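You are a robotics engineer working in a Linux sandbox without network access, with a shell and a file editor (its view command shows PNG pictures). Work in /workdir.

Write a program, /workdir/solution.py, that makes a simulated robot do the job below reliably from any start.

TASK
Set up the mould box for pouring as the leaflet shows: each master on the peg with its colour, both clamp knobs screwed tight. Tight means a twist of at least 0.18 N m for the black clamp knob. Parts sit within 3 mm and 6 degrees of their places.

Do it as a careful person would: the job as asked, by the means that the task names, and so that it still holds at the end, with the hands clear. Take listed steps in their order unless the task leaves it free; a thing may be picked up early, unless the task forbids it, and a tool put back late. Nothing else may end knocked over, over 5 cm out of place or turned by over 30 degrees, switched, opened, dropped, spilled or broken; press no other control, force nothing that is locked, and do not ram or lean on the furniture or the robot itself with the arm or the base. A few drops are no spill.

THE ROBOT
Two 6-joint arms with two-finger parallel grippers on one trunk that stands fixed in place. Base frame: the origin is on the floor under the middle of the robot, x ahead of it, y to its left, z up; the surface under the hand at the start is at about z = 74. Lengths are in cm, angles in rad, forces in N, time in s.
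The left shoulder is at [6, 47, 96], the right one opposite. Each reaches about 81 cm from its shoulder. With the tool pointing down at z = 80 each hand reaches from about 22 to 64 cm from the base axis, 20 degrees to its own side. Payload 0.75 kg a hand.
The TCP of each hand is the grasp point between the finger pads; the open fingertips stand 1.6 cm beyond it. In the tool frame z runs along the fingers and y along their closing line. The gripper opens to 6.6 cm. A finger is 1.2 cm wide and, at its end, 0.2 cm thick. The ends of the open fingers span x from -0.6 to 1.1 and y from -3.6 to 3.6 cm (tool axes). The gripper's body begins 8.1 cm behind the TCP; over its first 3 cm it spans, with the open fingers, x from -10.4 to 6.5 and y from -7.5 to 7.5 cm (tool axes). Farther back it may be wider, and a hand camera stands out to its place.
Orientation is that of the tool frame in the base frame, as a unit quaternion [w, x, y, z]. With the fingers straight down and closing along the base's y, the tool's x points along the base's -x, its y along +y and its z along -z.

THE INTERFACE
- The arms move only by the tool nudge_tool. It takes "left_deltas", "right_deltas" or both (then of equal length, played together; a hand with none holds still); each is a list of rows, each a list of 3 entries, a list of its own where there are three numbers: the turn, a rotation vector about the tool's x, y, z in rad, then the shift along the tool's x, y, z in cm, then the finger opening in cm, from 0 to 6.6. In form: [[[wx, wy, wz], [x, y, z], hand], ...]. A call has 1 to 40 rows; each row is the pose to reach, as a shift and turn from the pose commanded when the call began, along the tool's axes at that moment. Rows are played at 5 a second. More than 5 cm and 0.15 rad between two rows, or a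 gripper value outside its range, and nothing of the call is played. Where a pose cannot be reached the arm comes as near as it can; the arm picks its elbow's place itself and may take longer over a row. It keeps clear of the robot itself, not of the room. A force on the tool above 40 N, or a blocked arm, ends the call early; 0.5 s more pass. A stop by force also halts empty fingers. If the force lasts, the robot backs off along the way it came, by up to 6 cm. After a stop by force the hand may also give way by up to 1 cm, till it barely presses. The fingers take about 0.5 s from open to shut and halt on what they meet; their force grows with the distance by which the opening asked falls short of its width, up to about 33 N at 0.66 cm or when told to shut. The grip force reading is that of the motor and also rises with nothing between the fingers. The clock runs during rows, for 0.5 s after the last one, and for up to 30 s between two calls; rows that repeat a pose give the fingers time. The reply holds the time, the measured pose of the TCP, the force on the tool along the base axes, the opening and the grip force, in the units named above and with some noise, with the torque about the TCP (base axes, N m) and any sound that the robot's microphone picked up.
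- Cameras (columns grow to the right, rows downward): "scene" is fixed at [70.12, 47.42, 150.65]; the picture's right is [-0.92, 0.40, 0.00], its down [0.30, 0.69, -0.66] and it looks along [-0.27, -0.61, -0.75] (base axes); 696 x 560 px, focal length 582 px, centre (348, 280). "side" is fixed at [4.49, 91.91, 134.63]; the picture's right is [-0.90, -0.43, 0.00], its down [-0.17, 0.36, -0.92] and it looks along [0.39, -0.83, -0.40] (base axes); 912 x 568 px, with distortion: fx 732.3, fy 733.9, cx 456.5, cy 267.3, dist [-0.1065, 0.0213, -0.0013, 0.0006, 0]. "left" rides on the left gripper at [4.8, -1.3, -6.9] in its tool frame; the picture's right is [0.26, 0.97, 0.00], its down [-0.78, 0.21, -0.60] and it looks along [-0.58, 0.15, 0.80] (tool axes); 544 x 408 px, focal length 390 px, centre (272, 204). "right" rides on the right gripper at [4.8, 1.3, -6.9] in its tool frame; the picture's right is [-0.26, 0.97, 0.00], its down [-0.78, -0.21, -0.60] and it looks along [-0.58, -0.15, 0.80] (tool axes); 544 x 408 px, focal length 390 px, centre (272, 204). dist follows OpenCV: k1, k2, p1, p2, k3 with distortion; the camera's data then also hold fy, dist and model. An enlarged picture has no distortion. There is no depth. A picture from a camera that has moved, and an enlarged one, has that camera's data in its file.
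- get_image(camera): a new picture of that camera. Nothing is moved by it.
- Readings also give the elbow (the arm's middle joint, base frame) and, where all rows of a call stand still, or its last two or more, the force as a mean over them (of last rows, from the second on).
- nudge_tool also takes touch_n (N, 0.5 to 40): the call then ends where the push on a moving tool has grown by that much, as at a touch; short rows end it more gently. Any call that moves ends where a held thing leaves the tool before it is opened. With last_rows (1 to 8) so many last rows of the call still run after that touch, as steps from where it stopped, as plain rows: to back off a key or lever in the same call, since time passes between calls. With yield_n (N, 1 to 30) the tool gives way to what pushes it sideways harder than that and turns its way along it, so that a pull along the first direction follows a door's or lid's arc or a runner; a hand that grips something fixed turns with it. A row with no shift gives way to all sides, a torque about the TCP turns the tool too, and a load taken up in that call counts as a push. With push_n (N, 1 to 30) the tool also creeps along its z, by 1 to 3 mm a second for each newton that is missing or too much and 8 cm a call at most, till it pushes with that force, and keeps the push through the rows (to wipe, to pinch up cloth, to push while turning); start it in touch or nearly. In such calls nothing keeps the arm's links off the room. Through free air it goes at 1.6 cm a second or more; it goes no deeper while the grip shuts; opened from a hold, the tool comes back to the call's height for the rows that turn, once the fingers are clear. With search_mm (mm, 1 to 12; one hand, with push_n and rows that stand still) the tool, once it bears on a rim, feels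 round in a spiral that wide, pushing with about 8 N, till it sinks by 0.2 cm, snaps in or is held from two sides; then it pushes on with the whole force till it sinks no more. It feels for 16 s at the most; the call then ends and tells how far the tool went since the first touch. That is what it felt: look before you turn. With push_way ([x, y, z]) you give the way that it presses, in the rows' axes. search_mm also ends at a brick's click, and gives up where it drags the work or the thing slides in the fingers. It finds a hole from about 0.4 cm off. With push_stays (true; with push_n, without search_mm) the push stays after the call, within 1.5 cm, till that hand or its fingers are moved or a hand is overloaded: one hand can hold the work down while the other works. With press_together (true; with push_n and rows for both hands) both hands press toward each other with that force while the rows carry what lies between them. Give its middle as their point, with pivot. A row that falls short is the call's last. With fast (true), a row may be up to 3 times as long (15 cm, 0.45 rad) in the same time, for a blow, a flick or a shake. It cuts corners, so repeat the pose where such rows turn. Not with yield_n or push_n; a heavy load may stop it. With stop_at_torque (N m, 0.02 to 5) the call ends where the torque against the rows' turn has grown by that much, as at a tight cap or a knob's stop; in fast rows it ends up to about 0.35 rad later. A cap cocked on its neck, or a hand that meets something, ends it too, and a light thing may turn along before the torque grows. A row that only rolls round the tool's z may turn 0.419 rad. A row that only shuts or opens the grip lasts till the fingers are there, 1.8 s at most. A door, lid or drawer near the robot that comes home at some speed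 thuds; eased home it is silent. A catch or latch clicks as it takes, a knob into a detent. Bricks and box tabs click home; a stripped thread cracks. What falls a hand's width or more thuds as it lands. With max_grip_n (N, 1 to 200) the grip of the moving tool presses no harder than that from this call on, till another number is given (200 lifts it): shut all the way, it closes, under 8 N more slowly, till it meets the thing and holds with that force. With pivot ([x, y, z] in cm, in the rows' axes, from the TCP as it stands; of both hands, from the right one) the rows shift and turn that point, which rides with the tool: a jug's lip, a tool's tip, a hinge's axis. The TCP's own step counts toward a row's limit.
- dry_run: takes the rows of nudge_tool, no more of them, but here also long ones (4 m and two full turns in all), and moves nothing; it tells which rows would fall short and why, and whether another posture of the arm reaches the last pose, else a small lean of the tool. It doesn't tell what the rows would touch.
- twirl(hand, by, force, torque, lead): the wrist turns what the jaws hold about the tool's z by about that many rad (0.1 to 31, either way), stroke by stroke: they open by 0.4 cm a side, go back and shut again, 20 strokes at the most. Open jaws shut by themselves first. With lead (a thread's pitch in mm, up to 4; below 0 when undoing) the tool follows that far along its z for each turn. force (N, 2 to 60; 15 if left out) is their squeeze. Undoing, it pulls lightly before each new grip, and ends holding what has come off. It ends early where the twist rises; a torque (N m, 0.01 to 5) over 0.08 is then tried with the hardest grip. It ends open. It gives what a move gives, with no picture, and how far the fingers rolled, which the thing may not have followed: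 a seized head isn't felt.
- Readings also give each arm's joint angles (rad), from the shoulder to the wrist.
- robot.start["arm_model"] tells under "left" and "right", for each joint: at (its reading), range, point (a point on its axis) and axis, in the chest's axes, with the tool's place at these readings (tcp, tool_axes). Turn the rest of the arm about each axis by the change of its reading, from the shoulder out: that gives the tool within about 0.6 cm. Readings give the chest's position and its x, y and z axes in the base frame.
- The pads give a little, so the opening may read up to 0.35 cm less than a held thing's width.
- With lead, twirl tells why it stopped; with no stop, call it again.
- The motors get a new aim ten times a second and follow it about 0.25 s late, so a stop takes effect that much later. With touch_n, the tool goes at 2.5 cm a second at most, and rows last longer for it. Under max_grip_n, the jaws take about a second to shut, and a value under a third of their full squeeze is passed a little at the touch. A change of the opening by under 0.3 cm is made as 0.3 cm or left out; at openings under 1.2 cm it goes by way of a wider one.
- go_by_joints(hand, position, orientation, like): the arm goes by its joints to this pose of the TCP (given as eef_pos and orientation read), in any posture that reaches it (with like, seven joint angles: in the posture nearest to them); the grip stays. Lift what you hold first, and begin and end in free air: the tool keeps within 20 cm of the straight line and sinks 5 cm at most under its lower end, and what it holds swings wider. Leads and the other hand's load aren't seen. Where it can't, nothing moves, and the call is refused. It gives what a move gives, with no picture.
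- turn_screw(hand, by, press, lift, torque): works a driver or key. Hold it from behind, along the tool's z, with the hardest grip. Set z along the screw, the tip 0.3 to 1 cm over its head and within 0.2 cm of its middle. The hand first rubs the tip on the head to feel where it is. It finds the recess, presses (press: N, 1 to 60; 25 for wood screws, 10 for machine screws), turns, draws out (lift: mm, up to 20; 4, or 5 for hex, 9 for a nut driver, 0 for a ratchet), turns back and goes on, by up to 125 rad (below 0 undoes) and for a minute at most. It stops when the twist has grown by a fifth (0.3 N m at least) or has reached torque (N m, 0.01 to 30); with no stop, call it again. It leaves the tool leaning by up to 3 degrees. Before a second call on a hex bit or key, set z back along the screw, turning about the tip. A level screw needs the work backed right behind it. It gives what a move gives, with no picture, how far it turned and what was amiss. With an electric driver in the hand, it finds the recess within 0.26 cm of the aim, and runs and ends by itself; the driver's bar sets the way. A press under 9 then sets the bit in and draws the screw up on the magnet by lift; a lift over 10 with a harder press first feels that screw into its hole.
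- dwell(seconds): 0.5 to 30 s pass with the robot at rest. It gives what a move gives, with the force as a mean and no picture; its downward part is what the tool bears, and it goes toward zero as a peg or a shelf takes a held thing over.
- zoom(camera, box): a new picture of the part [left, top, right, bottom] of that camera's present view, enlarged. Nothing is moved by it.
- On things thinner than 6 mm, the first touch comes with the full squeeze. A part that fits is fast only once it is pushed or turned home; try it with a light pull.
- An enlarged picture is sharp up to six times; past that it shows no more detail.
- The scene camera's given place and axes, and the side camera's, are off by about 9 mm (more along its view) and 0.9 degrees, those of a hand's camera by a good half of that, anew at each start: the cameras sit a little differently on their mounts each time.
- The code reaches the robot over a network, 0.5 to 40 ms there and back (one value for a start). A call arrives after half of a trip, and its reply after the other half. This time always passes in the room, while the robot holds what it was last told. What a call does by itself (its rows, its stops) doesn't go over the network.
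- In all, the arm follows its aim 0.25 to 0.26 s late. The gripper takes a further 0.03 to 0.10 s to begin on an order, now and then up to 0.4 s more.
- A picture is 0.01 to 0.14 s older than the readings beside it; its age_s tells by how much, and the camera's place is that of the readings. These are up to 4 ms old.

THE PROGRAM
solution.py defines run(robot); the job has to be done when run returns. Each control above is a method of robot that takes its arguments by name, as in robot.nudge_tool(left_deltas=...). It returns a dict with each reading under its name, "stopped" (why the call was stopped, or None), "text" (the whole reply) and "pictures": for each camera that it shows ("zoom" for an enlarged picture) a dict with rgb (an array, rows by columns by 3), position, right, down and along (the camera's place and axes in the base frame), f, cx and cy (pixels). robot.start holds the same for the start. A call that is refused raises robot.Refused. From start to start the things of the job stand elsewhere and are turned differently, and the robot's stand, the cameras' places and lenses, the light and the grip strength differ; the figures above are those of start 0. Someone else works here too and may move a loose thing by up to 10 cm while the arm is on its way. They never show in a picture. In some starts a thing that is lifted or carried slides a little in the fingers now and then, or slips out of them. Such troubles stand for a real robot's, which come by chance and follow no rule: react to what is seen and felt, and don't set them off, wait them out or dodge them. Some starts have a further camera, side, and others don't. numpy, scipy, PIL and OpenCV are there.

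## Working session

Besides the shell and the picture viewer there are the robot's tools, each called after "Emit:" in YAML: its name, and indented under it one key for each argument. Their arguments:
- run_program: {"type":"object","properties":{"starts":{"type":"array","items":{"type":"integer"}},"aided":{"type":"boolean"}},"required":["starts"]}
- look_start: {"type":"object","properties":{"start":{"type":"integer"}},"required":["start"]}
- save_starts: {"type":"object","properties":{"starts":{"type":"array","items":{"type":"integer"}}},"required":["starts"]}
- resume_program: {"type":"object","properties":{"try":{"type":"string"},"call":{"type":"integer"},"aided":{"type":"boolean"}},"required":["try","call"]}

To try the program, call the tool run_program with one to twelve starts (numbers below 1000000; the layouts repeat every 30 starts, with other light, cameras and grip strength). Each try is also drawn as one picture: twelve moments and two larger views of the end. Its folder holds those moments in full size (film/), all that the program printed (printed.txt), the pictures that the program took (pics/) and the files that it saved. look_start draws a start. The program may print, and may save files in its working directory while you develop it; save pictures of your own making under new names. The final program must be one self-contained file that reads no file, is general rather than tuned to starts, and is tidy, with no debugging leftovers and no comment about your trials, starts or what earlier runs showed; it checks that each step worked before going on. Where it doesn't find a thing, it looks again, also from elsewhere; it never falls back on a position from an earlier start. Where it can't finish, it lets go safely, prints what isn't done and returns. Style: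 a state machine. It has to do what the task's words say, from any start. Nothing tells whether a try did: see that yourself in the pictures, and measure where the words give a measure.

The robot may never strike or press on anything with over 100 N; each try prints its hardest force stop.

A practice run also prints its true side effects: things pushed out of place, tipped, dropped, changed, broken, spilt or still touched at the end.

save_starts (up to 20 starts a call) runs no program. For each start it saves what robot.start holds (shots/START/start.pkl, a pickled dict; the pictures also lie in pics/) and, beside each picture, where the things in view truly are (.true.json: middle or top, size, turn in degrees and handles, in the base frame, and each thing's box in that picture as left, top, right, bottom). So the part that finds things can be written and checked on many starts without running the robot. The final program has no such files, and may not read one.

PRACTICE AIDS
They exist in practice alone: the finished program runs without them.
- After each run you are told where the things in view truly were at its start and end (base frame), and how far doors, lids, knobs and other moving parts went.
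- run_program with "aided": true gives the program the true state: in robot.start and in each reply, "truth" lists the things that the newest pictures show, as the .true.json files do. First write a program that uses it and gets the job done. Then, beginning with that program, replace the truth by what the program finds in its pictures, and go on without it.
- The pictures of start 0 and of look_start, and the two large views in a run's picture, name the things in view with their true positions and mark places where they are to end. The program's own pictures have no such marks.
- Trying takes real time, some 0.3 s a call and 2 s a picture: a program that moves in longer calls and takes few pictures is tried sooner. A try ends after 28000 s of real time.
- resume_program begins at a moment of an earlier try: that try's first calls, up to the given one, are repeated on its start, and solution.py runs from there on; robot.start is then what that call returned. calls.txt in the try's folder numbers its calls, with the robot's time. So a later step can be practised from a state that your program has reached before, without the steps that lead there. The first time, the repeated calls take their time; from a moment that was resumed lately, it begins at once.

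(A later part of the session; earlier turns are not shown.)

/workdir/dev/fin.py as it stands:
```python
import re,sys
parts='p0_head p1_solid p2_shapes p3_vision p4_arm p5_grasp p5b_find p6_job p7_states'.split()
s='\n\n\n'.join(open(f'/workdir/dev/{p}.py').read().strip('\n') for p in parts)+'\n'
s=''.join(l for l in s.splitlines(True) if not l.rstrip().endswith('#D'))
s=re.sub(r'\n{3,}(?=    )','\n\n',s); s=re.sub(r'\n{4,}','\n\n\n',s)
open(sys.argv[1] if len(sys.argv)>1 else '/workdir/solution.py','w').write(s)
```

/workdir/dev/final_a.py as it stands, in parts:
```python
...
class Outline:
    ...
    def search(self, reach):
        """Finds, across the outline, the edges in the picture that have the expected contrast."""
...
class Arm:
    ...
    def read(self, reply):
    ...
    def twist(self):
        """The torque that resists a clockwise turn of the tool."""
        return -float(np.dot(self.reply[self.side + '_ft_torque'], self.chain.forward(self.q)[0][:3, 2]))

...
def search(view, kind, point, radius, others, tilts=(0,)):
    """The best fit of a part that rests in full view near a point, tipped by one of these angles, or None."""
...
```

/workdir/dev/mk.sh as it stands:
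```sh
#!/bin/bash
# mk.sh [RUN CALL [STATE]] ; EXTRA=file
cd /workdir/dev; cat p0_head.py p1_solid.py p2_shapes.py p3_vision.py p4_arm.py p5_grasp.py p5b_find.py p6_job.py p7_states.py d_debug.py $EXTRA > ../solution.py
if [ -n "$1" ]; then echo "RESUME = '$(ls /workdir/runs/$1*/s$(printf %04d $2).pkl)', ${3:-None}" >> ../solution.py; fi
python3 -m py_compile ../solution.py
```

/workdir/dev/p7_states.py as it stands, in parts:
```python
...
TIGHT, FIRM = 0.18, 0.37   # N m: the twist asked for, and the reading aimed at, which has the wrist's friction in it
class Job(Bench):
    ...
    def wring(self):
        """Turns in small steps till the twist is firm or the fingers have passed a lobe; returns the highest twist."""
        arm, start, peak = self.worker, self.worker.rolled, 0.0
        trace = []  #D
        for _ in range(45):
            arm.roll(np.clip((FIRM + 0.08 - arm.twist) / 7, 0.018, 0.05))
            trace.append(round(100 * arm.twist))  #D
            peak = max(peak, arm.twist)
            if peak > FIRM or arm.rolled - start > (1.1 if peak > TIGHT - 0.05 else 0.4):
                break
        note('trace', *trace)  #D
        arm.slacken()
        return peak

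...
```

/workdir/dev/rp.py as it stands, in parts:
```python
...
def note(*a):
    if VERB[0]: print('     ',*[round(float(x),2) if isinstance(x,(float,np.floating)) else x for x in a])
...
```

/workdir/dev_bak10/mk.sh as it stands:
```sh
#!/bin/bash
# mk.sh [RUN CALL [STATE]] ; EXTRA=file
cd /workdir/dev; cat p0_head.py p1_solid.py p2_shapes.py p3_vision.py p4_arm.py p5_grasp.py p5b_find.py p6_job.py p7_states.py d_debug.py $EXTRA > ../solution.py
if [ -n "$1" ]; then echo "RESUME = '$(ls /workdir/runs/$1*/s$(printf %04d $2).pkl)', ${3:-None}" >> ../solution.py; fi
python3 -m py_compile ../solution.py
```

```bash
cd /workdir && cat rr la l 2>/dev/null | head -40; sed -n 625,668p solution.py
```

```text
#!/bin/bash
export OMP_NUM_THREADS=1 OPENBLAS_NUM_THREADS=1
cd /workdir; python3 dev/r2.py $1_a $2 ${A:-033_start45 033_start46 033_start60 033_start61 034_start62 034_start64 035_start63 035_start68} & python3 dev/r2.py $1_b $2 ${B:-034_start63 034_start65 034_start67 034_start69 035_start64 035_start65 035_start69}; wait
#!/bin/bash
# la RUN PATTERN before after [grep -v]
t=$(grep "$2" /workdir/runs/$1*/log.txt | sed -n ${N:-1}p | awk '{print int($1)}')
W=${W:-165} /workdir/l $1 $((t-$3)) $((t+$4)) "${5:-trim\|convincing\|[0-9] base \|near base}"
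#!/bin/bash
# l RUN [from-time [to-time]] [grep -v pattern]
cat /workdir/runs/$1*/log.txt | awk -v a=${2:-0} -v b=${3:-99999} '$1>=a && $1<=b' | sed 's/  */ /g;s/\[ /[/g;s/ \]/]/g;s/np.float64//g;s/array//g' | grep -v "${4:-^$}" | cut -c1-${W:-200}
        fits = np.abs(offset(T, self.forward(q)[0])).max() < 1e-3 and q[4] > 0.25 and abs(q[3]) < 1.4
        return q if fits and (q > self.low + 0.05).all() and (q < self.high - 0.05).all() else None


class Setback(Exception):
    """A move or a look that did not go as planned."""


class Arm:
    """Moves one arm, making up for the friction in its joints, and takes its pictures."""

    SLACK = np.array([0.16, 0.75, 0.36, 0.22, 0.3, 0.22]) * DEG

    def __init__(self, robot, side):
        self.robot, self.side, self.sign = robot, side, 1 if side == 'left' else -1
        chest = pose(robot.start['chest position'], np.array(robot.start['chest axes']).T)
        self.chain = Chain(robot.start['arm_model'][side], chest)
        self.frame = self.focal = None
        self.mount = nominal_mount(side)
        self.zero = np.zeros(6)
        self.lag = np.zeros(6)
        self.skew = np.zeros(3)
        self.opening = 6.6
        self.read(robot.start)

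    def read(self, reply):
        w, x, y, z = reply[self.side + '_orientation']
        T = pose(reply[self.side + '_eef_pos'], Rotation.from_quat([x, y, z, w]).as_matrix())
        self.q = self.chain.near(T, np.array(reply[self.side + '_joint angles'])[Chain.MOVING])
        self.width = reply[self.side + '_gripper_width']
        self.stopped = reply.get('stopped')
        self.blocked = 'as far as the arm can' in reply.get('text', '')
        self.reply = reply

    @property
    def T(self):
        """Where the tool truly is."""
        return self.chain.forward(self.q + self.zero)[0]

    def joints(self, T):
        q = self.chain.solve(T)
        if q is None:
            raise Setback('a pose is out of reach')
        return q - self.zero
```

```bash
cd /workdir && sed -n '526,563p' runs/049_start103/calls.txt | tr '\n' ';'; echo; grep -h -E "trace|wrung" runs/048_start9[0-3]/log.txt | cut -c1-200 | head -40
cat > solution.py <<'E'
import numpy as np
from scipy.spatial.transform import Rotation
def run(robot):
    def tell(r):
        w,x,y,z=r['right_orientation']; Z=Rotation.from_quat([x,y,z,w]).as_matrix()[:,2]
        print(r['time'],'twist %.2f'%-np.dot(r['right_ft_torque'],Z),'roll %.3f'%r['right_joint angles'][6],'w',r['right_gripper_width'],'grip',r['right_gripper_force'],'F',r['right_force'],r.get('stopped'))
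    tell(robot.start)
    for k in range(50):
        tell(robot.nudge_tool(right_deltas=[[[0,0,0.035],[0,0,0],0]]))
E
```

```text
526 715.8 s zoom;527 715.9 s get_image;528 717.0 s nudge_tool;529 717.8 s nudge_tool;530 718.5 s nudge_tool;531 720.0 s nudge_tool;532 720.7 s nudge_tool;533 721.4 s nudge_tool;534 722.2 s nudge_tool;535 722.9 s nudge_tool;536 723.7 s nudge_tool;537 724.4 s nudge_tool;538 725.1 s nudge_tool;539 725.9 s nudge_tool;540 726.6 s nudge_tool;541 727.5 s nudge_tool;542 728.3 s nudge_tool;543 729.0 s nudge_tool;544 729.8 s nudge_tool;545 730.5 s nudge_tool;546 731.2 s nudge_tool;547 732.0 s nudge_tool;548 732.7 s nudge_tool;549 733.4 s nudge_tool;550 734.2 s nudge_tool;551 734.9 s nudge_tool;552 735.7 s nudge_tool;553 736.4 s nudge_tool;554 737.5 s nudge_tool;555 738.4 s nudge_tool;556 739.4 s nudge_tool;557 743.8 s nudge_tool;558 744.5 s nudge_tool;559 750.7 s nudge_tool;560 755.9 s nudge_tool;561 760.1 s nudge_tool;562 760.2 s zoom;563 760.2 s get_image;
1205.9 trace 25 24 27 29 30 31 32 32 33 37
1206.8 wrung 0.37 rod [-0.05 -0.02  1.96] w 2.78 twist -0.007 roll 0.408 turned 41.464 true [ 0. 80.] [ 29.4  -2.  -54. ]
1213.3 trace 37
1214.2 wrung 0.37 rod [ 0.27 -0.07  2.09] w 2.78 twist -0.008 roll -1.173 turned 41.464 true [ 0. 79.] [ 29.3  -2.  -54. ]
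1233.3 trace 28 20 14 16 12 24 26 30 35 36 43
1234.2 wrung 0.43 rod [ 0.56 -0.14  2.08] w 2.73 twist 0.008 roll -2.292 turned 41.464 true [ 0. 76.] [ 29.4  -2.1 -54. ]
1458.3 trace 21 22 24 27 30 30 32 39
1459.2 wrung 0.39 rod [ 0.38 -0.01  2.01] w 2.73 twist -0.056 roll 0.396 turned 42.546 true [0. 1.] [ 29.1  -2.1 -53. ]
1465.7 trace 40
1466.7 wrung 0.40 rod [ 0.43 -0.06  2.25] w 2.73 twist -0.007 roll -1.18 turned 42.546 true [0. 1.] [ 29.1  -2.1 -53. ]
1483.4 trace 34 34 30 27 23 23 20 11 17 19 30 32 33 34 42
1484.3 wrung 0.42 rod [0.46 0.02 2.13] w 2.73 twist 0.006 roll -2.214 turned 42.546 true [ 0. -2.] [ 29.1  -2.1 -53. ]
 745.0 trace 15 19 23 23 30 28 27 29 34 25 26 17 24 15 15 13 10 7 14 25 21 35 26 37 34 38
 745.9 wrung 0.38 rod [ 0.01 -0.27  2.15] w 2.74 twist 0.032 roll 1.005 turned 38.271 true [   0. -134.] [  28.2   -6.1 -114. ]
 758.4 trace 16 27 34 37
 759.3 wrung 0.37 rod [ 0.4  -0.09  2.21] w 2.74 twist -0.007 roll -1.069 turned 38.271 true [   0. -134.] [  28.1   -6.  -115. ]
 779.8 trace 33 36 32 32 28 26 22 21 26 20 18 18 9 6 18 29 25 38
 780.7 wrung 0.38 rod [ 0.64 -0.07  2.23] w 2.74 twist 0.018 roll -2.074 turned 38.271 true [   0. -136.] [  28.1   -6.1 -115. ]
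 993.6 trace 15 17 17 17 23 23 29 26 29 29 34 36 32 35 31 29 24 24 23 24 17 20 16 7 6 19 21 30 33 29 34 40
 994.6 wrung 0.40 rod [ 0.63 -0.05  2.18] w 2.74 twist 0.031 roll 1.144 turned 38.169 true [   0. -137.] [  28.1   -5.9 -115. ]
1021.6 trace 10 7 16 20 28 33 37 34 33 33 30 29 29 28 23 21 17 18 10 7 6 18 23 35 36 38
1022.5 wrung 0.38 rod [ 0.05 -0.02  2.24] w 2.74 twist 0.017 roll -0.391 turned 38.169 true [   0. -140.] [  28.1   -6.1 -115. ]
1034.3 trace 18 25 29 33 37 38
1035.3 wrung 0.38 rod [0.32 0.06 2.12] w 2.74 twist 0.037 roll -2.457 turned 38.169 true [   0. -141.] [  28.1   -6.1 -115. ]
 706.6 trace 25 30 23 30 32 31 34 34 35 37
 707.6 wrung 0.37 rod [ 0.24 -0.27  2.06] w 2.72 twist 0.054 roll 0.389 turned 41.101 true [  0. 135.] [  28.8   -5.9 -134. ]
 715.3 trace 34 32 39
 716.3 wrung 0.39 rod [ 0.43 -0.13  2.04] w 2.72 twist 0.022 roll -1.13 turned 41.101 true [  0. 133.] [  28.7   -5.9 -135. ]
 725.3 trace 32 45
 726.3 wrung 0.45 rod [0.39 0.05 2.04] w 2.76 twist -0.011 roll -2.59 turned 41.101 true [  0. 133.] [  28.7   -5.9 -135. ]
 923.3 trace 22 20 23 24 32 31 34 37 38
 924.2 wrung 0.38 rod [0.31 0.21 2.06] w 2.76 twist 0.045 roll 0.42 turned 38.071 true [   0. -134.] [  28.8   -6.5 -138. ]
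 932.1 trace 30 37
 933.0 wrung 0.37 rod [ 0.37 -0.18  1.85] w 2.74 twist 0.018 roll -1.166 turned 38.071 true [   0. -136.] [  28.7   -6.6 -138. ]
 941.0 trace 39
 942.0 wrung 0.39 rod [ 0.36 -0.16  2.42] w 2.78 twist -0.001 roll -2.581 turned 38.071 true [   0. -136.] [  28.8   -6.7 -139. ]
 686.5 trace 13 16 22 21 27 29 30 27 30 34 36 37
 687.4 wrung 0.37 rod [ 0.36 -0.09  2.08] w 2.76 twist -0.111 roll 0.516 turned 38.251 true [   0. -136.] [28.8 -6.4 38. ]
 696.1 trace 31 32 39
 697.1 wrung 0.39 rod [ 0.28 -0.04  2.04] w 2.71 twist 0.025 roll -1.146 turned 38.251 true [   0. -138.] [28.8 -6.4 38. ]
```

Emit:
resume_program:
  try: "049_start103"
  call: 533
  aided: true

```text
start 103: the program ran to its end; ended at 759 s after 50 calls; force stops 0; side effects: none; picture: runs/050_start103/film.png
truly, at the start (base frame, cm): mould box base middle [48.8, -4.1, 78.4], turned 160.0 degrees; grey nozzle master middle [48.0, 15.8, 76.1], turned -90.0 degrees; red nose master middle [48.0, 28.2, 76.2], turned -90.0 degrees; yellow tank master middle [48.0, 22.0, 76.2], turned -90.0 degrees; long mould wall middle [66.0, 25.5, 77.0], turned -90.0 degrees; short mould wall middle [55.5, 27.5, 77.0], turned -90.0 degrees; long mould wall middle [61.0, 25.5, 77.0], turned -90.0 degrees; short mould wall middle [55.5, 17.5, 77.0], turned -90.0 degrees; green clamp cross middle [62.8, -27.1, 75.7], turned -91.0 degrees; orange pouring cup middle [49.9, -20.9, 76.3], turned -91.0 degrees; black clamp knob middle [49.8, -27.7, 75.2], turned -91.0 degrees; black clamp knob middle [49.6, -33.9, 75.2], turned -91.0 degrees; cream mould tray middle [56.0, 22.0, 74.7], turned -90.0 degrees; blue t-shirt middle [53.7, 50.8, 78.6], its own corners (two of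 the hem, then the upper outer ends) [[54.2, 53.5, 78.6], [44.5, 49.6, 74.1], [52.1, 53.4, 74.1], [60.2, 39.3, 74.1]], the middle of its top edge [52.7, 47.7, 74.7], 12% lying open
truly, at the end (base frame, cm): mould box base middle [31.3, 0.0, 78.4], turned 134.0 degrees; grey nozzle master middle [33.7, -2.4, 77.1], turned -90.0 degrees; red nose master middle [31.3, 0.0, 77.2], turned -120.0 degrees; yellow tank master middle [28.9, 2.4, 77.2], turned -136.0 degrees; long mould wall middle [34.0, 2.7, 78.0], turned 134.0 degrees; short mould wall middle [27.1, 4.3, 78.0], turned -136.0 degrees; long mould wall middle [28.5, -2.6, 78.0], turned -46.0 degrees; short mould wall middle [35.5, -4.2, 78.0], turned 44.0 degrees; green clamp cross middle [31.3, -0.1, 81.0], turned -46.0 degrees; orange pouring cup middle [49.6, -21.5, 76.3], turned -89.0 degrees; black clamp knob middle [25.4, 6.0, 82.2], turned 47.0 degrees; black clamp knob middle [49.7, -34.2, 75.2], turned -90.0 degrees; cream mould tray middle [55.1, 22.0, 74.7], turned -89.0 degrees; blue t-shirt middle [53.7, 50.8, 78.6], its own corners (two of the hem, then the upper outer ends) [[54.2, 53.5, 78.6], [44.5, 49.6, 74.1], [52.1, 53.4, 74.1], [60.2, 39.3, 74.1]], the middle of its top edge [52.7, 47.7, 74.7], 12% lying open
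 grip 21.4 F [-2.1, 2.8, 0.5] None
734.1 twist 0.06 roll -1.915 w 2.6 grip 20.9 F [-3.0, 1.7, 1.1] None
734.8 twist 0.02 roll -1.871 w 2.49 grip 21.3 F [-3.5, 0.6, -0.5] None
735.5 twist 0.02 roll -1.840 w 2.41 grip 21.1 F [-4.1, -0.5, -0.3] None
736.5 twist 0.05 roll -1.820 w 0.0 grip 15.5 F [1.0, 3.9, -0.4] stopped in row 1 (right hand): the held thing left the tool; the commanded pose is now the measured one
737.3 twist 0.07 roll -1.792 w 0.0 grip 14.9 F [-1.9, -3.5, 0.0] None
738.0 twist 0.02 roll -1.761 w 0.0 grip 15.6 F [0.3, 1.3, 0.9] None
738.8 twist 0.00 roll -1.724 w 0.0 grip 15.0 F [1.2, 5.4, 0.7] None
739.5 twist 0.01 roll -1.688 w 0.0 grip 15.4 F [-2.7, -4.4, -0.7] None
740.2 twist 0.03 roll -1.658 w 0.0 grip 15.5 F [-0.1, 1.0, 0.9] None
741.0 twist -0.02 roll -1.621 w 0.0 grip 15.0 F [-0.3, 1.6, -0.5] None
741.7 twist 0.01 roll -1.585 w 0.0 grip 15.8 F [0.5, -0.5, 0.0] None
742.4 twist 0.05 roll -1.553 w 0.0 grip 15.7 F [-0.3, 0.6, 0.6] None
743.2 twist 0.01 roll -1.515 w 0.0 grip 16.3 F [0.6, 2.5, 1.0] None
743.9 twist 0.03 roll -1.482 w 0.0 grip 15.4 F [0.0, -0.5, -0.4] None
744.6 twist 0.01 roll -1.443 w 0.0 grip 15.5 F [0.1, 1.5, 0.2] None
745.4 twist 0.02 roll -1.408 w 0.0 grip 15.1 F [0.0, 0.0, 1.1] None
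746.1 twist 0.02 roll -1.377 w 0.0 grip 14.8 F [0.1, 2.7, 1.1] None
746.9 twist -0.02 roll -1.337 w 0.0 grip 15.5 F [-1.1, -3.6, -1.4] None
747.6 twist -0.02 roll -1.300 w 0.0 grip 15.2 F [-0.2, -0.2, -0.1] None
748.3 twist 0.02 roll -1.269 w 0.0 grip 15.4 F [-0.6, 0.0, -0.1] None
749.1 twist -0.00 roll -1.232 w 0.0 grip 15.2 F [-0.2, 1.7, 0.1] None
749.8 twist 0.03 roll -1.199 w 0.0 grip 15.3 F [-0.5, 0.6, 0.0] None
750.5 twist 0.02 roll -1.161 w 0.0 grip 15.2 F [-0.8, 0.8, -0.9] None
751.3 twist 0.02 roll -1.127 w 0.0 grip 15.7 F [-0.5, 0.9, 0.9] None
752.0 twist 0.02 roll -1.093 w 0.0 grip 15.4 F [-1.3, -0.3, -0.2] None
752.8 twist 0.00 roll -1.059 w 0.0 grip 15.5 F [0.1, 0.3, 1.3] None
753.5 twist 0.05 roll -1.016 w 0.0 grip 15.4 F [0.6, 2.1, 1.0] None
754.3 twist -0.03 roll -0.986 w 0.0 grip 14.8 F [0.5, 6.0, 1.4] None
755.1 twist 0.02 roll -0.951 w 0.0 grip 15.0 F [-2.1, -4.8, -0.4] None
755.8 twist 0.04 roll -0.918 w 0.0 grip 15.3 F [-0.3, -3.9, -0.7] None
756.6 twist 0.02 roll -0.881 w 0.0 grip 15.7 F [0.5, 1.5, -0.6] None
757.3 twist 0.04 roll -0.845 w 0.0 grip 14.7 F [0.0, -0.4, -0.2] None
758.0 twist 0.04 roll -0.813 w 0.0 grip 14.8 F [0.5, 1.8, -0.5] None
758.8 twist -0.01 roll -0.777 w 0.0 grip 15.3 F [-0.1, 0.9, 0.3] None
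```

```bash
cd /workdir && cp dev/final_a.py solution.py && md5sum solution.py && head -24 runs/050_start103/printed.txt
```

```text
f425be549e10dec6a264a7650d003685  solution.py
721.4 twist 0.14 roll -2.525 w 2.74 grip 21.1 F [0.6, 1.4, 0.3] None
722.2 twist 0.19 roll -2.496 w 2.72 grip 21.0 F [1.0, 2.5, -0.1] None
722.9 twist 0.22 roll -2.463 w 2.72 grip 20.8 F [0.9, 1.7, 1.0] None
723.6 twist 0.26 roll -2.436 w 2.74 grip 20.7 F [1.1, 2.4, 0.3] None
724.4 twist 0.28 roll -2.405 w 2.74 grip 21.1 F [1.1, 2.5, -0.5] None
725.1 twist 0.29 roll -2.367 w 2.74 grip 21.0 F [-0.7, 2.3, 0.2] None
725.9 twist 0.26 roll -2.328 w 2.77 grip 20.7 F [0.2, 2.9, -0.6] None
726.7 twist 0.28 roll -2.295 w 2.77 grip 21.2 F [1.5, 7.0, -0.1] None
727.4 twist 0.27 roll -2.262 w 2.77 grip 21.2 F [-0.5, 2.9, 0.2] None
728.2 twist 0.15 roll -2.210 w 2.77 grip 21.2 F [-0.5, 2.8, -0.5] None
728.9 twist 0.06 roll -2.168 w 2.74 grip 20.9 F [-1.1, 1.1, -0.3] None
729.6 twist 0.07 roll -2.135 w 2.72 grip 20.6 F [-1.4, 0.4, -1.3] None
730.4 twist 0.09 roll -2.096 w 2.69 grip 21.0 F [-0.9, 2.6, -0.4] None
731.1 twist 0.14 roll -2.070 w 2.69 grip 21.1 F [-1.8, 0.9, -0.1] None
731.9 twist 0.17 roll -2.039 w 2.66 grip 21.1 F [-1.4, 2.1, 0.1] None
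732.6 twist 0.21 roll -2.005 w 2.66 grip 21.1 F [-2.4, 2.8, 0.6] None
733.3 twist 0.24 roll -1.974 w 2.66 grip 21.4 F [-2.1, 2.8, 0.5] None
734.1 twist 0.06 roll -1.915 w 2.6 grip 20.9 F [-3.0, 1.7, 1.1] None
734.8 twist 0.02 roll -1.871 w 2.49 grip 21.3 F [-3.5, 0.6, -0.5] None
735.5 twist 0.02 roll -1.840 w 2.41 grip 21.1 F [-4.1, -0.5, -0.3] None
736.5 twist 0.05 roll -1.820 w 0.0 grip 15.5 F [1.0, 3.9, -0.4] stopped in row 1 (right hand): the held thing left the tool; the commanded pose is now the measured one
737.3 twist 0.07 roll -1.792 w 0.0 grip 14.9 F [-1.9, -3.5, 0.0] None
738.0 twist 0.02 roll -1.761 w 0.0 grip 15.6 F [0.3, 1.3, 0.9] None
738.8 twist 0.00 roll -1.724 w 0.0 grip 15.0 F [1.2, 5.4, 0.7] None
```

View /workdir/runs/050_start103/film.png

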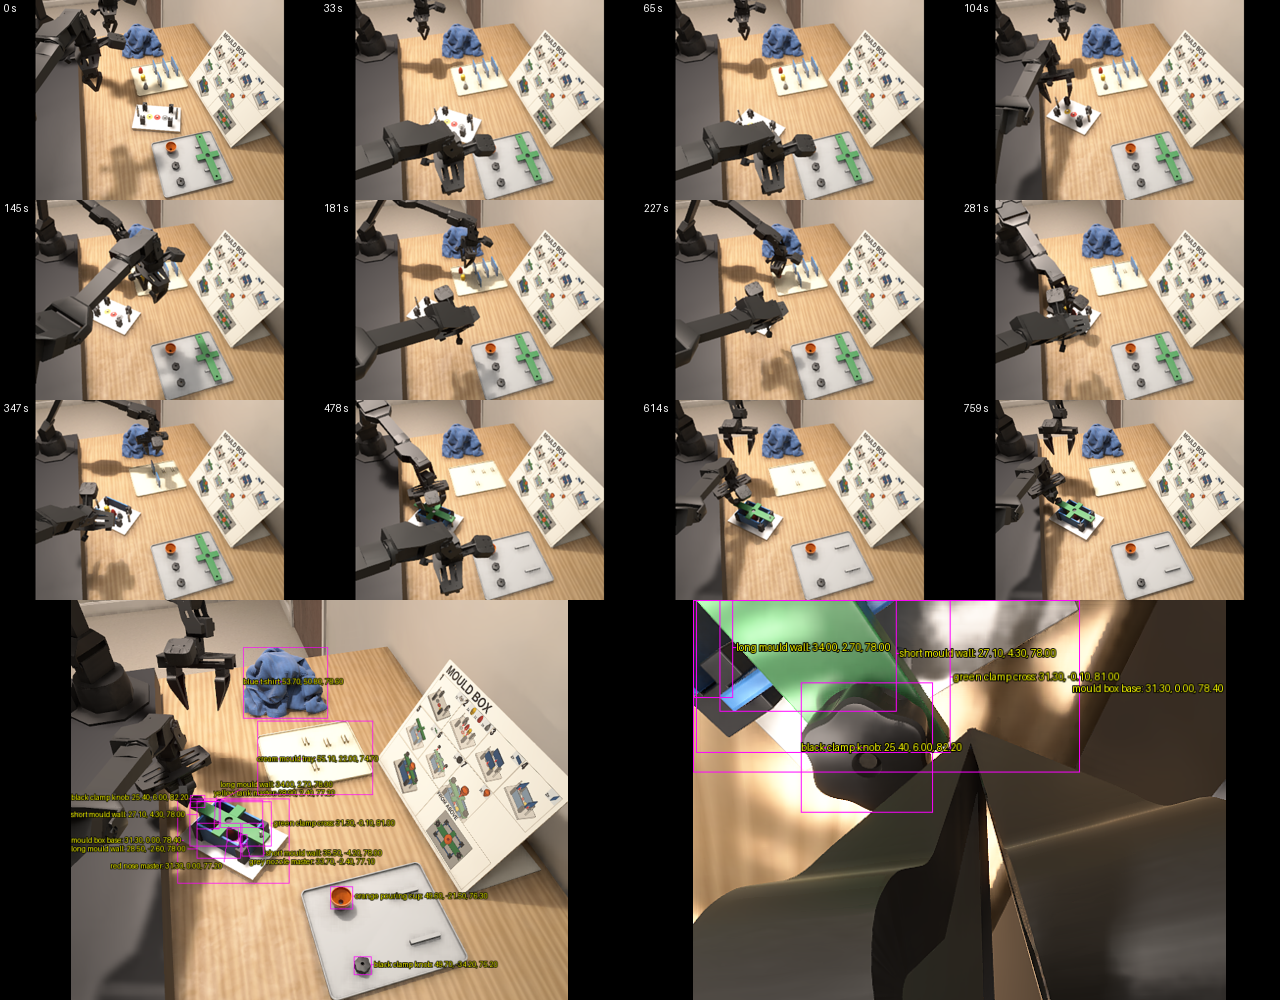

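```bash
cd /workdir && python3 - <<'E'
import glob,re
for d in sorted(glob.glob('runs/0[34]*')):
    try: L=open(d+'/log.txt').read().split('\n')
    except: continue
    p=[(m[1],m[2]) for l in L if (m:=re.search(r'wrung ([\d.]+) .* w ([\d.]+)',l))]
    s=sum('STOPPED' in l and 'row 1 ' in l and 'held' in l for l in L)
    if p: print(d[5:],' '.join(a for a,b in p),'| w',min(b for a,b in p),max(b for a,b in p),'| stops',s)
E
```

```text
030_start47 0.38 0.38 0.38 | w 2.7 2.78 | stops 0
033_start45 0.38 0.40 0.39 0.38 0.38 0.41 | w 2.72 2.75 | stops 0
033_start46 0.38 0.38 0.39 0.07 0.40 0.39 0.38 | w 2.71 2.78 | stops 0
033_start60 0.40 0.40 0.39 0.07 0.39 0.38 0.41 0.39 0.37 | w 2.7 2.79 | stops 0
033_start61 0.38 0.40 0.39 0.39 0.38 0.38 | w 2.72 2.72 | stops 0
034_start62 0.38 0.39 0.37 0.39 0.39 0.38 | w 2.73 2.77 | stops 0
034_start65 0.40 0.40 0.41 0.38 0.37 0.41 | w 2.73 2.76 | stops 0
034_start66 0.42 0.48 0.06 0.41 0.54 | w 2.75 2.96 | stops 0
034_start67 0.38 0.38 0.39 0.40 0.38 0.40 | w 2.74 2.75 | stops 0
034_start68 0.40 0.40 0.37 0.42 0.44 0.42 | w 2.7 2.79 | stops 0
034_start69 0.38 0.38 0.39 0.38 0.39 0.38 | w 2.73 2.78 | stops 0
035_start63 0.39 0.39 0.39 0.38 0.40 0.39 | w 2.7 2.75 | stops 0
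035_start64 0.38 0.38 0.46 0.38 0.39 0.42 | w 2.72 2.75 | stops 0
035_start65 0.38 0.37 0.41 0.41 0.38 0.37 | w 2.73 2.73 | stops 0
035_start66 0.09 0.08 0.11 0.43 0.38 0.40 | w 2.71 2.73 | stops 0
035_start69 0.42 0.41 0.42 0.40 0.40 0.39 | w 2.73 2.73 | stops 0
036_start63 0.07 0.38 0.41 0.38 0.38 0.38 0.39 | w 2.7 2.78 | stops 0
036_start65 0.37 0.40 0.38 0.41 0.44 0.42 | w 2.73 2.76 | stops 0
036_start66 0.38 0.40 0.38 0.40 0.38 0.39 | w 2.71 2.77 | stops 1
036_start68 0.38 0.38 0.40 0.37 0.43 0.42 | w 2.73 2.79 | stops 0
036_start69 0.40 0.38 0.42 0.38 0.40 0.39 | w 2.7 2.73 | stops 0
036_start70 0.41 0.39 0.41 0.38 0.38 0.38 | w 2.7 2.78 | stops 0
037_start71 0.37 0.37 0.37 0.38 0.39 0.41 | w 2.73 2.79 | stops 0
037_start72 0.41 0.39 0.41 0.38 0.39 0.43 | w 2.72 2.78 | stops 1
037_start74 0.37 0.39 0.38 0.38 0.38 0.40 | w 2.7 2.78 | stops 0
037_start75 0.40 0.40 0.40 0.38 0.42 0.39 | w 2.7 2.77 | stops 0
037_start76 0.37 0.40 0.38 0.41 0.40 0.39 | w 2.7 2.79 | stops 0
047_start84 0.39 0.38 0.40 0.38 0.40 0.41 | w 2.74 2.74 | stops 0
047_start85 0.36 0.37 0.39 0.39 0.37 0.44 0.40 0.38 | w 2.72 2.76 | stops 1
047_start86 0.37 0.37 0.42 0.39 0.42 0.38 | w 2.7 2.74 | stops 0
047_start87 0.08 0.38 0.38 0.38 | w 2.74 2.74 | stops 0
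047_start88 0.38 0.38 0.38 0.38 0.37 0.41 | w 2.74 2.75 | stops 0
047_start89 0.39 0.39 0.41 0.39 0.38 0.38 | w 2.72 2.77 | stops 0
048_start90 0.37 0.37 0.43 0.39 0.40 0.42 | w 2.73 2.78 | stops 0
048_start91 0.38 0.37 0.38 0.40 0.38 0.38 | w 2.74 2.74 | stops 0
048_start92 0.37 0.39 0.45 0.38 0.37 0.39 | w 2.72 2.78 | stops 0
048_start93 0.37 0.39 0.40 0.43 0.41 0.42 | w 2.71 2.76 | stops 0
048_start94 0.40 0.38 0.40 0.39 0.40 0.38 | w 2.74 2.76 | stops 0
048_start95 0.39 0.38 0.38 0.43 0.40 0.40 | w 2.71 2.73 | stops 0
048_start96 0.38 0.38 0.39 0.38 0.38 0.40 | w 2.7 2.78 | stops 0
048_start97 0.10 0.38 0.40 0.37 0.38 0.38 0.40 | w 2.69 2.76 | stops 0
```

```bash
cd /workdir && python3 dev/fin.py /tmp/chk.py && cmp /tmp/chk.py dev/final_a.py && echo parts-match; sed -n '/def sight/,/^    def [a-z_]*(self.*:$/p' solution.py | head -50; sed -n '/^KNOB\|^SHAPES/,+14p' solution.py | head -60; grep -n "knob" solution.py | head -40
```

```text
parts-match
    def sight(self, arm):
        """Finds the base from both hands at once.

        The two arms reckon a little differently; skew is that difference as last found, and only part of it holds
        in a new posture. Returns both views in the working hand's reckoning, and the base's covariance there.
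        """
        watcher, part = self.other(arm), self.thing.body
        far, near = watcher.look(self.focus(part[1]), 1.6), arm.look()
        far.fixed += [hand(arm.T, arm.width)]
        seen = self.see_base(far, [part]).T
        self.base, doubt = shifted(level(seen, seen[2, 3]), arm.skew), SKEW
        task = near, self.assembly(), self.base, SKEW, [part, PLATFORM]
        fit = Fit(*task)
        if fit.support < 0.7:
            shifts = [*(0.6 * np.vstack([np.eye(3), -np.eye(3)])), *itertools.product((-0.5, 0.5), repeat=3)]
            fits = [fit] + [Fit(*task, start=shifted(self.base, d)) for d in shifts]
            fit = max(fits, key=lambda fit: fit.support - 0.05 * norm(offset(fit.T, self.base)[:3]))
        if fit.support > 0.55:
            gained = fit.information - np.linalg.inv(SKEW)
            factor = tempered(near, fit.T, gained)
            doubt = np.linalg.inv(np.linalg.inv(SKEW) + factor @ gained)
            self.base = moved(self.base, doubt @ factor @ fit.information @ offset(fit.T, self.base))
        arm.skew = self.base[:3, 3] - seen[:3, 3]
        far.T = self.base @ inverse(seen) @ far.T
        far.fixed[0] = far.fixed[0][0], self.base @ inverse(seen) @ watcher.T
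        return (near, far), doubt

    def measure(self, arm):
SHAPES = {
    'base': base_solids(),
    'grey master': turned('grey', [(1.16, 0), (1.186, 0.7), (1.113, 1.4), (0.894, 2.0), (0.623, 2.5), (0.443, 2.775),
                                   (0.596, 2.975), (0.596, 3.5)]),
    'red master': [lathe('red', [(1.145, 0), (1.137, 0.9), (1.079, 1.5), (0.928, 2.1), (0.75, 2.6), (0.537, 3.0),
                                 (0.348, 3.3), (0.08, 3.58)])],
    'yellow master': [lathe('yellow', [(0.91, 0), (0.91, 0.55)]),
                      lathe('yellow', [(0.91, 0.5), (1.121, 0.751), (1.121, 2.59), (0.988, 3.0), (0.72, 3.3),
                                       (0.3, 3.5)])],
    'long wall': [block('blue', (-5.45, 5.45), (-0.25, 0.25), (0, WALL_TOP))],
    'short wall': [block('blue', (-3.24, 3.24), (-0.25, 0.25), (0, WALL_TOP))],
    'cross': [block('green', (-9.72, 9.72), (-1.4, 1.4), (0, 0.78)),
              block('green', (-1.09, 1.09), (-4.41, 4.41), (0, 0.78))],
    'knob': knob_solids(),
    'cup': [lathe('orange', [(0.75, 0), (0.75, 1.17)]), lathe('orange', [(1.34, 1.17), (1.34, 1.49)]),
KNOB_GAPE = 5.2            # the opening at which the fingers roll round a knob
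GRIPS = (0.2, -1.2, -2.6)  # rolls of the hand that meet the knob's lobes in three different ways
THREAD = 38.0              # how far a knob turns from the thread's start to the cross
AIMS = [[(0, 0), (0, 0), (0, 1.3), (0, -1.3)],    # in each go, where to aim a part, in units of its play
        [(0, 0), (1.1, 0), (-1.1, 0), (0, 0)],
        [(0, 0), (0.6, 2.2), (-0.6, -2.2), (0, 0)]]
TIGHT, FIRM = 0.18, 0.37   # N m: the twist asked for, and the reading aimed at, which has the wrist's friction in it


class Job(Bench):
    """The state machine. Each state is a method that returns the next one; a Setback leads to recover."""

    def __init__(self, robot):
        super().__init__(robot)
        self.calibrated = False
1:"""Sets up the mould box: masters, long walls, short walls, clamp cross, knobs, pouring cup.
235:def knob_solids():
261:    'knob': knob_solids(),
935:    'knob': Kind(2.9, ROD_TOP - CROSS_TOP, 0, (0.1, 0.1), 0, ROUND),
945:    ('knob', flat(ROD_X, 0, CROSS_TOP)), ('knob', flat(-ROD_X, 0, CROSS_TOP)),
1002:    if kind == 'knob':
1014:LOOK_ALIKE = {'grey master': 'knob', 'knob': 'grey master'}
1030:    spin = spin if KINDS[kind].half or kind == 'knob' else 1e-3
1057:        period = 2 * np.pi if tilt % 180 else np.pi if KINDS[kind].half else np.pi / 3 if kind == 'knob' else 0.1
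1139:            spread[3:, 3:] += (self.kind == 'knob') * 0.1 ** 2 * np.outer(T[:3, 2], T[:3, 2])
1209:            if kind == 'knob':
1264:        taken += [(ROLLING_HAND, T @ grasp)] * (self.thing.kind == 'knob')
1411:        spins = (0, 0.35, -0.35) if thing.kind == 'knob' else (0,)
1553:KNOB_GAPE = 5.2            # the opening at which the fingers roll round a knob
1554:GRIPS = (0.2, -1.2, -2.6)  # rolls of the hand that meet the knob's lobes in three different ways
1555:THREAD = 38.0              # how far a knob turns from the thread's start to the cross
1871:        if thing.kind != 'knob':
1875:        if thing.kind != 'knob' and self.measure(arm) and not self.sits(halfway + 0.1):
1878:        if thing.kind == 'knob':
1889:            # A knob on its thread stays there. If it came tight too high up, it is tried once more.
1894:                print('A knob is tight, but seems to sit too high.')
1896:        if seen and self.sits(1.2 if thing.kind == 'knob' else 0.5 if KINDS[thing.kind].half else 0.4):
1897:            return self.screw if thing.kind == 'knob' else self.tick_off
1914:        """Runs the knob down stroke by stroke, with a light grip, till the twist rises at the thread's end."""
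1917:            raise Setback('the knob does not come tight')
1919:            self.take_knob(-2.85, 11)
1928:    def take_knob(self, rolled, force):
1929:        """Lets go of the knob, rolls the hand to this angle and grips again, centred on the rod."""
1942:            raise Setback('a bad grip on the knob')
1945:        """Turns the knob home with the hardest grip, and tries it again from fresh grips."""
1948:            self.take_knob(GRIPS[len(peaks) % 3], 200)
1953:            raise Setback('the fingers slip on the knob')
```

```bash
cd /workdir && cp -r dev dev_bak13 && python3 - <<'E'
p='dev/p7_states.py'; s=open(p).read()
s=s.replace('''        """Turns in small steps till the twist is firm or the fingers have passed a lobe; returns the highest twist."""
        arm, start, peak = self.worker, self.worker.rolled, 0.0
''','''        """Turns in small steps till the twist is firm, or the fingers have passed a lobe or begin to slide off.

        Returns the highest twist.
        """
        arm, start, width, peak = self.worker, self.worker.rolled, self.worker.width, 0.0
''')
s=s.replace('''            trace.append(round(100 * arm.twist))  #D
''','''            trace.append(f'{100 * arm.twist:.0f}/{100 * (arm.width - width):.0f}')  #D
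''')
s=s.replace('''            if peak > FIRM or arm.rolled - start > (1.1 if peak > TIGHT - 0.05 else 0.4):
''','''            if peak > FIRM or arm.rolled - start > (1.1 if peak > TIGHT - 0.05 else 0.4) or arm.width < width - 0.1:
''')
s=s.replace("note('trace', *trace)  #D","note('trace', 'grip', arm.reply[arm.side + '_gripper_force'], *trace)  #D")
open(p,'w').write(s)
E
diff dev_bak13/p7_states.py dev/p7_states.py; ./dev/mk.sh && wc -l solution.py
```

```text
439,440c439,443
<         """Turns in small steps till the twist is firm or the fingers have passed a lobe; returns the highest twist."""
<         arm, start, peak = self.worker, self.worker.rolled, 0.0
---
>         """Turns in small steps till the twist is firm, or the fingers have passed a lobe or begin to slide off.
> 
>         Returns the highest twist.
>         """
>         arm, start, width, peak = self.worker, self.worker.rolled, self.worker.width, 0.0
444c447
<             trace.append(round(100 * arm.twist))  #D
---
>             trace.append(f'{100 * arm.twist:.0f}/{100 * (arm.width - width):.0f}')  #D
446c449
<             if peak > FIRM or arm.rolled - start > (1.1 if peak > TIGHT - 0.05 else 0.4):
---
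>             if peak > FIRM or arm.rolled - start > (1.1 if peak > TIGHT - 0.05 else 0.4) or arm.width < width - 0.1:
448c451
<         note('trace', *trace)  #D
---
>         note('trace', 'grip', arm.reply[arm.side + '_gripper_force'], *trace)  #D
2139 solution.py
```

Emit:
run_program:
  starts: [103]
  aided: true

```text
start 103: the program ran to its end; ended at 1102 s after 980 calls; force stops 0; side effects: none; picture: runs/051_start103/film.png
truly, at the start (base frame, cm): mould box base middle [48.8, -4.1, 78.4], turned 160.0 degrees; grey nozzle master middle [48.0, 15.8, 76.1], turned -90.0 degrees; red nose master middle [48.0, 28.2, 76.2], turned -90.0 degrees; yellow tank master middle [48.0, 22.0, 76.2], turned -90.0 degrees; long mould wall middle [66.0, 25.5, 77.0], turned -90.0 degrees; short mould wall middle [55.5, 27.5, 77.0], turned -90.0 degrees; long mould wall middle [61.0, 25.5, 77.0], turned -90.0 degrees; short mould wall middle [55.5, 17.5, 77.0], turned -90.0 degrees; green clamp cross middle [62.8, -27.1, 75.7], turned -91.0 degrees; orange pouring cup middle [49.9, -20.9, 76.3], turned -91.0 degrees; black clamp knob middle [49.8, -27.7, 75.2], turned -91.0 degrees; black clamp knob middle [49.6, -33.9, 75.2], turned -91.0 degrees; cream mould tray middle [56.0, 22.0, 74.7], turned -90.0 degrees; blue t-shirt middle [53.7, 50.8, 78.6], its own corners (two of the hem, then the upper outer ends) [[54.2, 53.5, 78.6], [44.5, 49.6, 74.1], [52.1, 53.4, 74.1], [60.2, 39.3, 74.1]], the middle of its top edge [52.7, 47.7, 74.7], 12% lying open
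truly, at the end (base frame, cm): mould box base middle [30.4, -1.7, 78.4], turned 137.0 degrees; grey nozzle master middle [32.9, -4.0, 77.1], turned -87.0 degrees; red nose master middle [30.4, -1.7, 77.2], turned -134.0 degrees; yellow tank master middle [27.9, 0.6, 77.2], turned -133.0 degrees; long mould wall middle [32.9, 1.1, 78.0], turned 137.0 degrees; short mould wall middle [26.0, 2.4, 78.0], turned -133.0 degrees; long mould wall middle [27.8, -4.5, 78.0], turned -43.0 degrees; short mould wall middle [34.8, -5.8, 78.0], turned -133.0 degrees; green clamp cross middle [30.4, -1.8, 81.0], turned -43.0 degrees; orange pouring cup middle [30.4, -1.7, 82.1], turned -54.0 degrees; black clamp knob middle [24.2, 4.0, 82.2], turned -78.0 degrees; black clamp knob middle [36.6, -7.4, 82.2], turned 31.0 degrees; blue t-shirt middle [53.7, 50.8, 78.6], its own corners (two of the hem, then the upper outer ends) [[54.2, 53.5, 78.6], [44.5, 49.6, 74.1], [52.1, 53.4, 74.1], [60.2, 39.3, 74.1]], the middle of its top edge [52.7, 47.7, 74.7], 12% lying open; grey mould tray middle [55.6, -27.7, 74.8], turned -88.0 degrees; cream mould tray middle [55.3, 22.1, 74.7], turned -89.0 degrees; yellow duster middle [49.3, -57.6, 75.6], its own corners [[53.8, -54.2, 74.1], [60.3, -62.9, 74.1], [39.9, -53.6, 74.5], [38.1, -50.3, 75.1]], 24% lying open
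Setback: stopped in row 15 (right hand): the held thing left the tool; the commanded pose is now the measured one
The mould box is set up.
```

```bash
cd /workdir && cp dev/final_a.py solution.py; grep -E "trace|wrung|STOPPED|SETBACK|turned" runs/051_start103/log.txt | sed 's/  */ /g' | cut -c1-330
```

```text
 25.4 STOPPED nudge_tool stopped in row 15 (right hand): the held thing left the tool; the commanded pose is now the measured one
 25.4 SETBACK stopped in row 15 (right hand): the held thing left the tool; the commanded pose is now the measured one
 519.0 turned rod [ 0.19 -0.12 2.42] w 2.77 twist 0.063 roll 2.758 turned 5.591 true [ 0.6 -87. ] [ 31.1 -1.4 136. ]
 537.8 turned rod [ 0.25 -0.06 2.3 ] w 2.77 twist 0.038 roll 2.733 turned 11.167 true [ 0.5 -53. ] [ 31.1 -1.3 135. ]
 560.0 turned rod [0.34 0.04 2.43] w 2.83 twist 0.013 roll 2.742 turned 16.753 true [ 0.4 -10. ] [ 31.1 -1.3 135. ]
 582.5 turned rod [0.59 0.23 2.29] w 2.77 twist 0.074 roll 2.748 turned 22.339 true [ 0.3 33. ] [ 31. -1.3 136. ]
 604.3 turned rod [0.31 0.05 2.25] w 2.83 twist 0.031 roll 2.741 turned 27.92 true [ 0.2 76. ] [ 30.9 -1.3 136. ]
 625.0 turned rod [0.42 0.04 2.35] w 2.77 twist 0.018 roll 2.742 turned 33.502 true [ 0.1 124. ] [ 30.9 -1.3 136. ]
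 642.8 turned rod [0.35 0.02 2.11] w 2.83 twist 0.048 roll 2.758 turned 39.092 true [ 0. 167.] [ 30.9 -1.2 136. ]
 657.9 STOPPED nudge_tool stopped in row 21 (right hand): the torque grew by the amount asked; the commanded pose is now the measured one
 657.9 turned rod [ 0.27 -0.02 1.98] w 2.77 twist -0.119 roll -0.193 turned 41.735 true [ 0. 23.] [ 30.9 -1.2 136. ]
 676.5 trace grip 21.0 5/0 15/-3 18/-3 18/-3 19/-3 27/-3 23/-3 22/-3 28/-3 27/-3 28/-3 32/-3 29/-3 35/-3 33/-3 35/-3 37/-3
 677.5 wrung 0.37 rod [ 0.2 -0.06 2.12] w 2.74 twist 0.024 roll 0.663 turned 41.735 true [0. 7.] [ 30.9 -1.2 136. ]
 711.7 trace grip 20.5 15/0 16/0 8/-3 14/-6 20/-6 25/-6 27/-6 34/-6 36/-6 31/-3 30/-3 31/-3 23/-3 25/0 28/0 27/0 22/0 19/0 14/0 9/0 11/-3 15/-6 23/-6 26/-6 28/-6 35/-6 36/-6 35/-3 27/-3 31/-3 28/-3 28/0 23/0 20/0 20/0 22/0 16/0
 712.7 wrung 0.36 rod [ 0.08 -0.18 2.29] w 2.8 twist 0.01 roll -0.052 turned 41.735 true [0. 3.] [ 30.8 -1.3 136. ]
 743.7 trace grip 20.8 5/0 13/-3 21/-3 24/-3 32/-3 36/-3 29/-3 27/0 22/0 22/3 22/3 18/3 18/3 13/3 13/3 13/0 9/-3 20/-3 27/-5 25/-3 28/-3 34/-3 34/-3 28/-3 31/0 28/0 29/0 27/0 23/0 17/0 16/-3 11/-5 15/-8 20/-8
 744.6 wrung 0.36 rod [ 1.41 -0.37 2.22] w 2.69 twist 0.056 roll -1.495 turned 41.735 true [0. 0.] [ 30.6 -1.4 138. ]
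 754.0 trace grip 20.7 33/0 33/0 35/0 40/0
 755.0 wrung 0.40 rod [ 0.45 -0.05 2.19] w 2.74 twist 0.036 roll 0.243 turned 41.735 true [ 0. -1.] [ 30.6 -1.4 138. ]
 787.8 trace grip 20.5 21/0 19/0 21/0 18/0 12/0 14/-3 12/-3 21/-6 17/-6 28/-6 32/-6 36/-6 30/-6 31/-3 24/-3 30/-3 25/0 23/0 21/0 21/0 13/0 11/0 8/-3 4/-6 17/-6 21/-6 34/-6 27/-6 35/-6 30/-6 27/-3 24/-3 26/0 24/0 21/0
 788.7 wrung 0.36 rod [ 0.44 -0.05 2.58] w 2.8 twist -0.089 roll -0.068 turned 41.735 true [ 0. -3.] [ 30.5 -1.3 137. ]
 819.8 trace grip 19.2 17/0 9/0 1/-3 9/-6 23/-6 24/-6 27/-6 32/-6 32/-3 22/-3 27/-3 25/0 23/0 19/0 22/0 13/0 10/0 10/-3 5/-6 14/-6 26/-6 27/-6 30/-6 32/-6 33/-6 32/-6 30/-6 27/-3 27/-3 29/-3 25/-3 19/-3 10/-6 9/-8
 820.7 wrung 0.33 rod [ 1.22 -0.29 2.23] w 2.72 twist 0.041 roll -1.466 turned 41.735 true [ 0. -5.] [ 30.4 -1.5 138. ]
 877.0 turned rod [ 0.25 -0.02 2.61] w 2.77 twist 0.04 roll 2.734 turned 5.588 true [ 0.5 -75. ] [ 30.4 -1.4 138. ]
 899.7 turned rod [ 0.33 -0.02 2.51] w 2.83 twist 0.016 roll 2.753 turned 11.172 true [ 0.4 -35. ] [ 30.5 -1.4 139. ]
 922.2 turned rod [ 0.5 -0.05 2.49] w 2.77 twist 0.034 roll 2.746 turned 16.761 true [ 0.3 12. ] [ 30.5 -1.4 139. ]
 942.2 turned rod [ 0.48 -0.05 2.43] w 2.83 twist 0.012 roll 2.755 turned 22.347 true [ 0.2 52. ] [ 30.5 -1.4 139. ]
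 961.3 turned rod [ 0.58 -0.04 2.14] w 2.77 twist 0.076 roll 2.753 turned 27.937 true [ 0.2 102. ] [ 30.5 -1.4 139. ]
 980.5 turned rod [ 0.44 -0.12 2.32] w 2.83 twist 0.031 roll 2.768 turned 33.524 true [ 0.1 143. ] [ 30.5 -1.5 139. ]
1000.2 STOPPED nudge_tool stopped in row 37 (right hand): the torque grew by the amount asked; the commanded pose is now the measured one
1000.2 turned rod [0.6 0.06 2.17] w 2.77 twist -0.07 roll 1.868 turned 38.232 true [ 0. -117.] [ 30.5 -1.5 139. ]
1018.5 trace grip 20.3 7/-3 9/-3 14/-3 18/-3 25/-3 19/-3 23/-3 27/-3 32/-3 26/-3 31/-3 36/-3 33/-3 33/-3 35/-3 38/-3
1019.5 wrung 0.38 rod [ 0.52 -0. 2.16] w 2.74 twist 0.043 roll 0.655 turned 38.232 true [ 0. -134.] [ 30.5 -1.5 139. ]
1033.6 trace grip 20.7 16/0 16/0 8/-3 2/-3 15/-6 21/-6 24/-6 30/-6 33/-6 38/-6
1034.5 wrung 0.38 rod [ 0.21 -0.27 1.97] w 2.74 twist 0.016 roll -0.853 turned 38.232 true [ 0. -135.] [ 30.4 -1.6 138. ]
1045.6 trace grip 21.5 4/-3 13/-3 27/-3 28/-3 31/-3 36/-3 37/-3
1046.6 wrung 0.37 rod [ 0.52 -0.2 2.08] w 2.74 twist -0.017 roll -2.412 turned 38.232 true [ 0. -136.] [ 30.4 -1.7 137. ]
```

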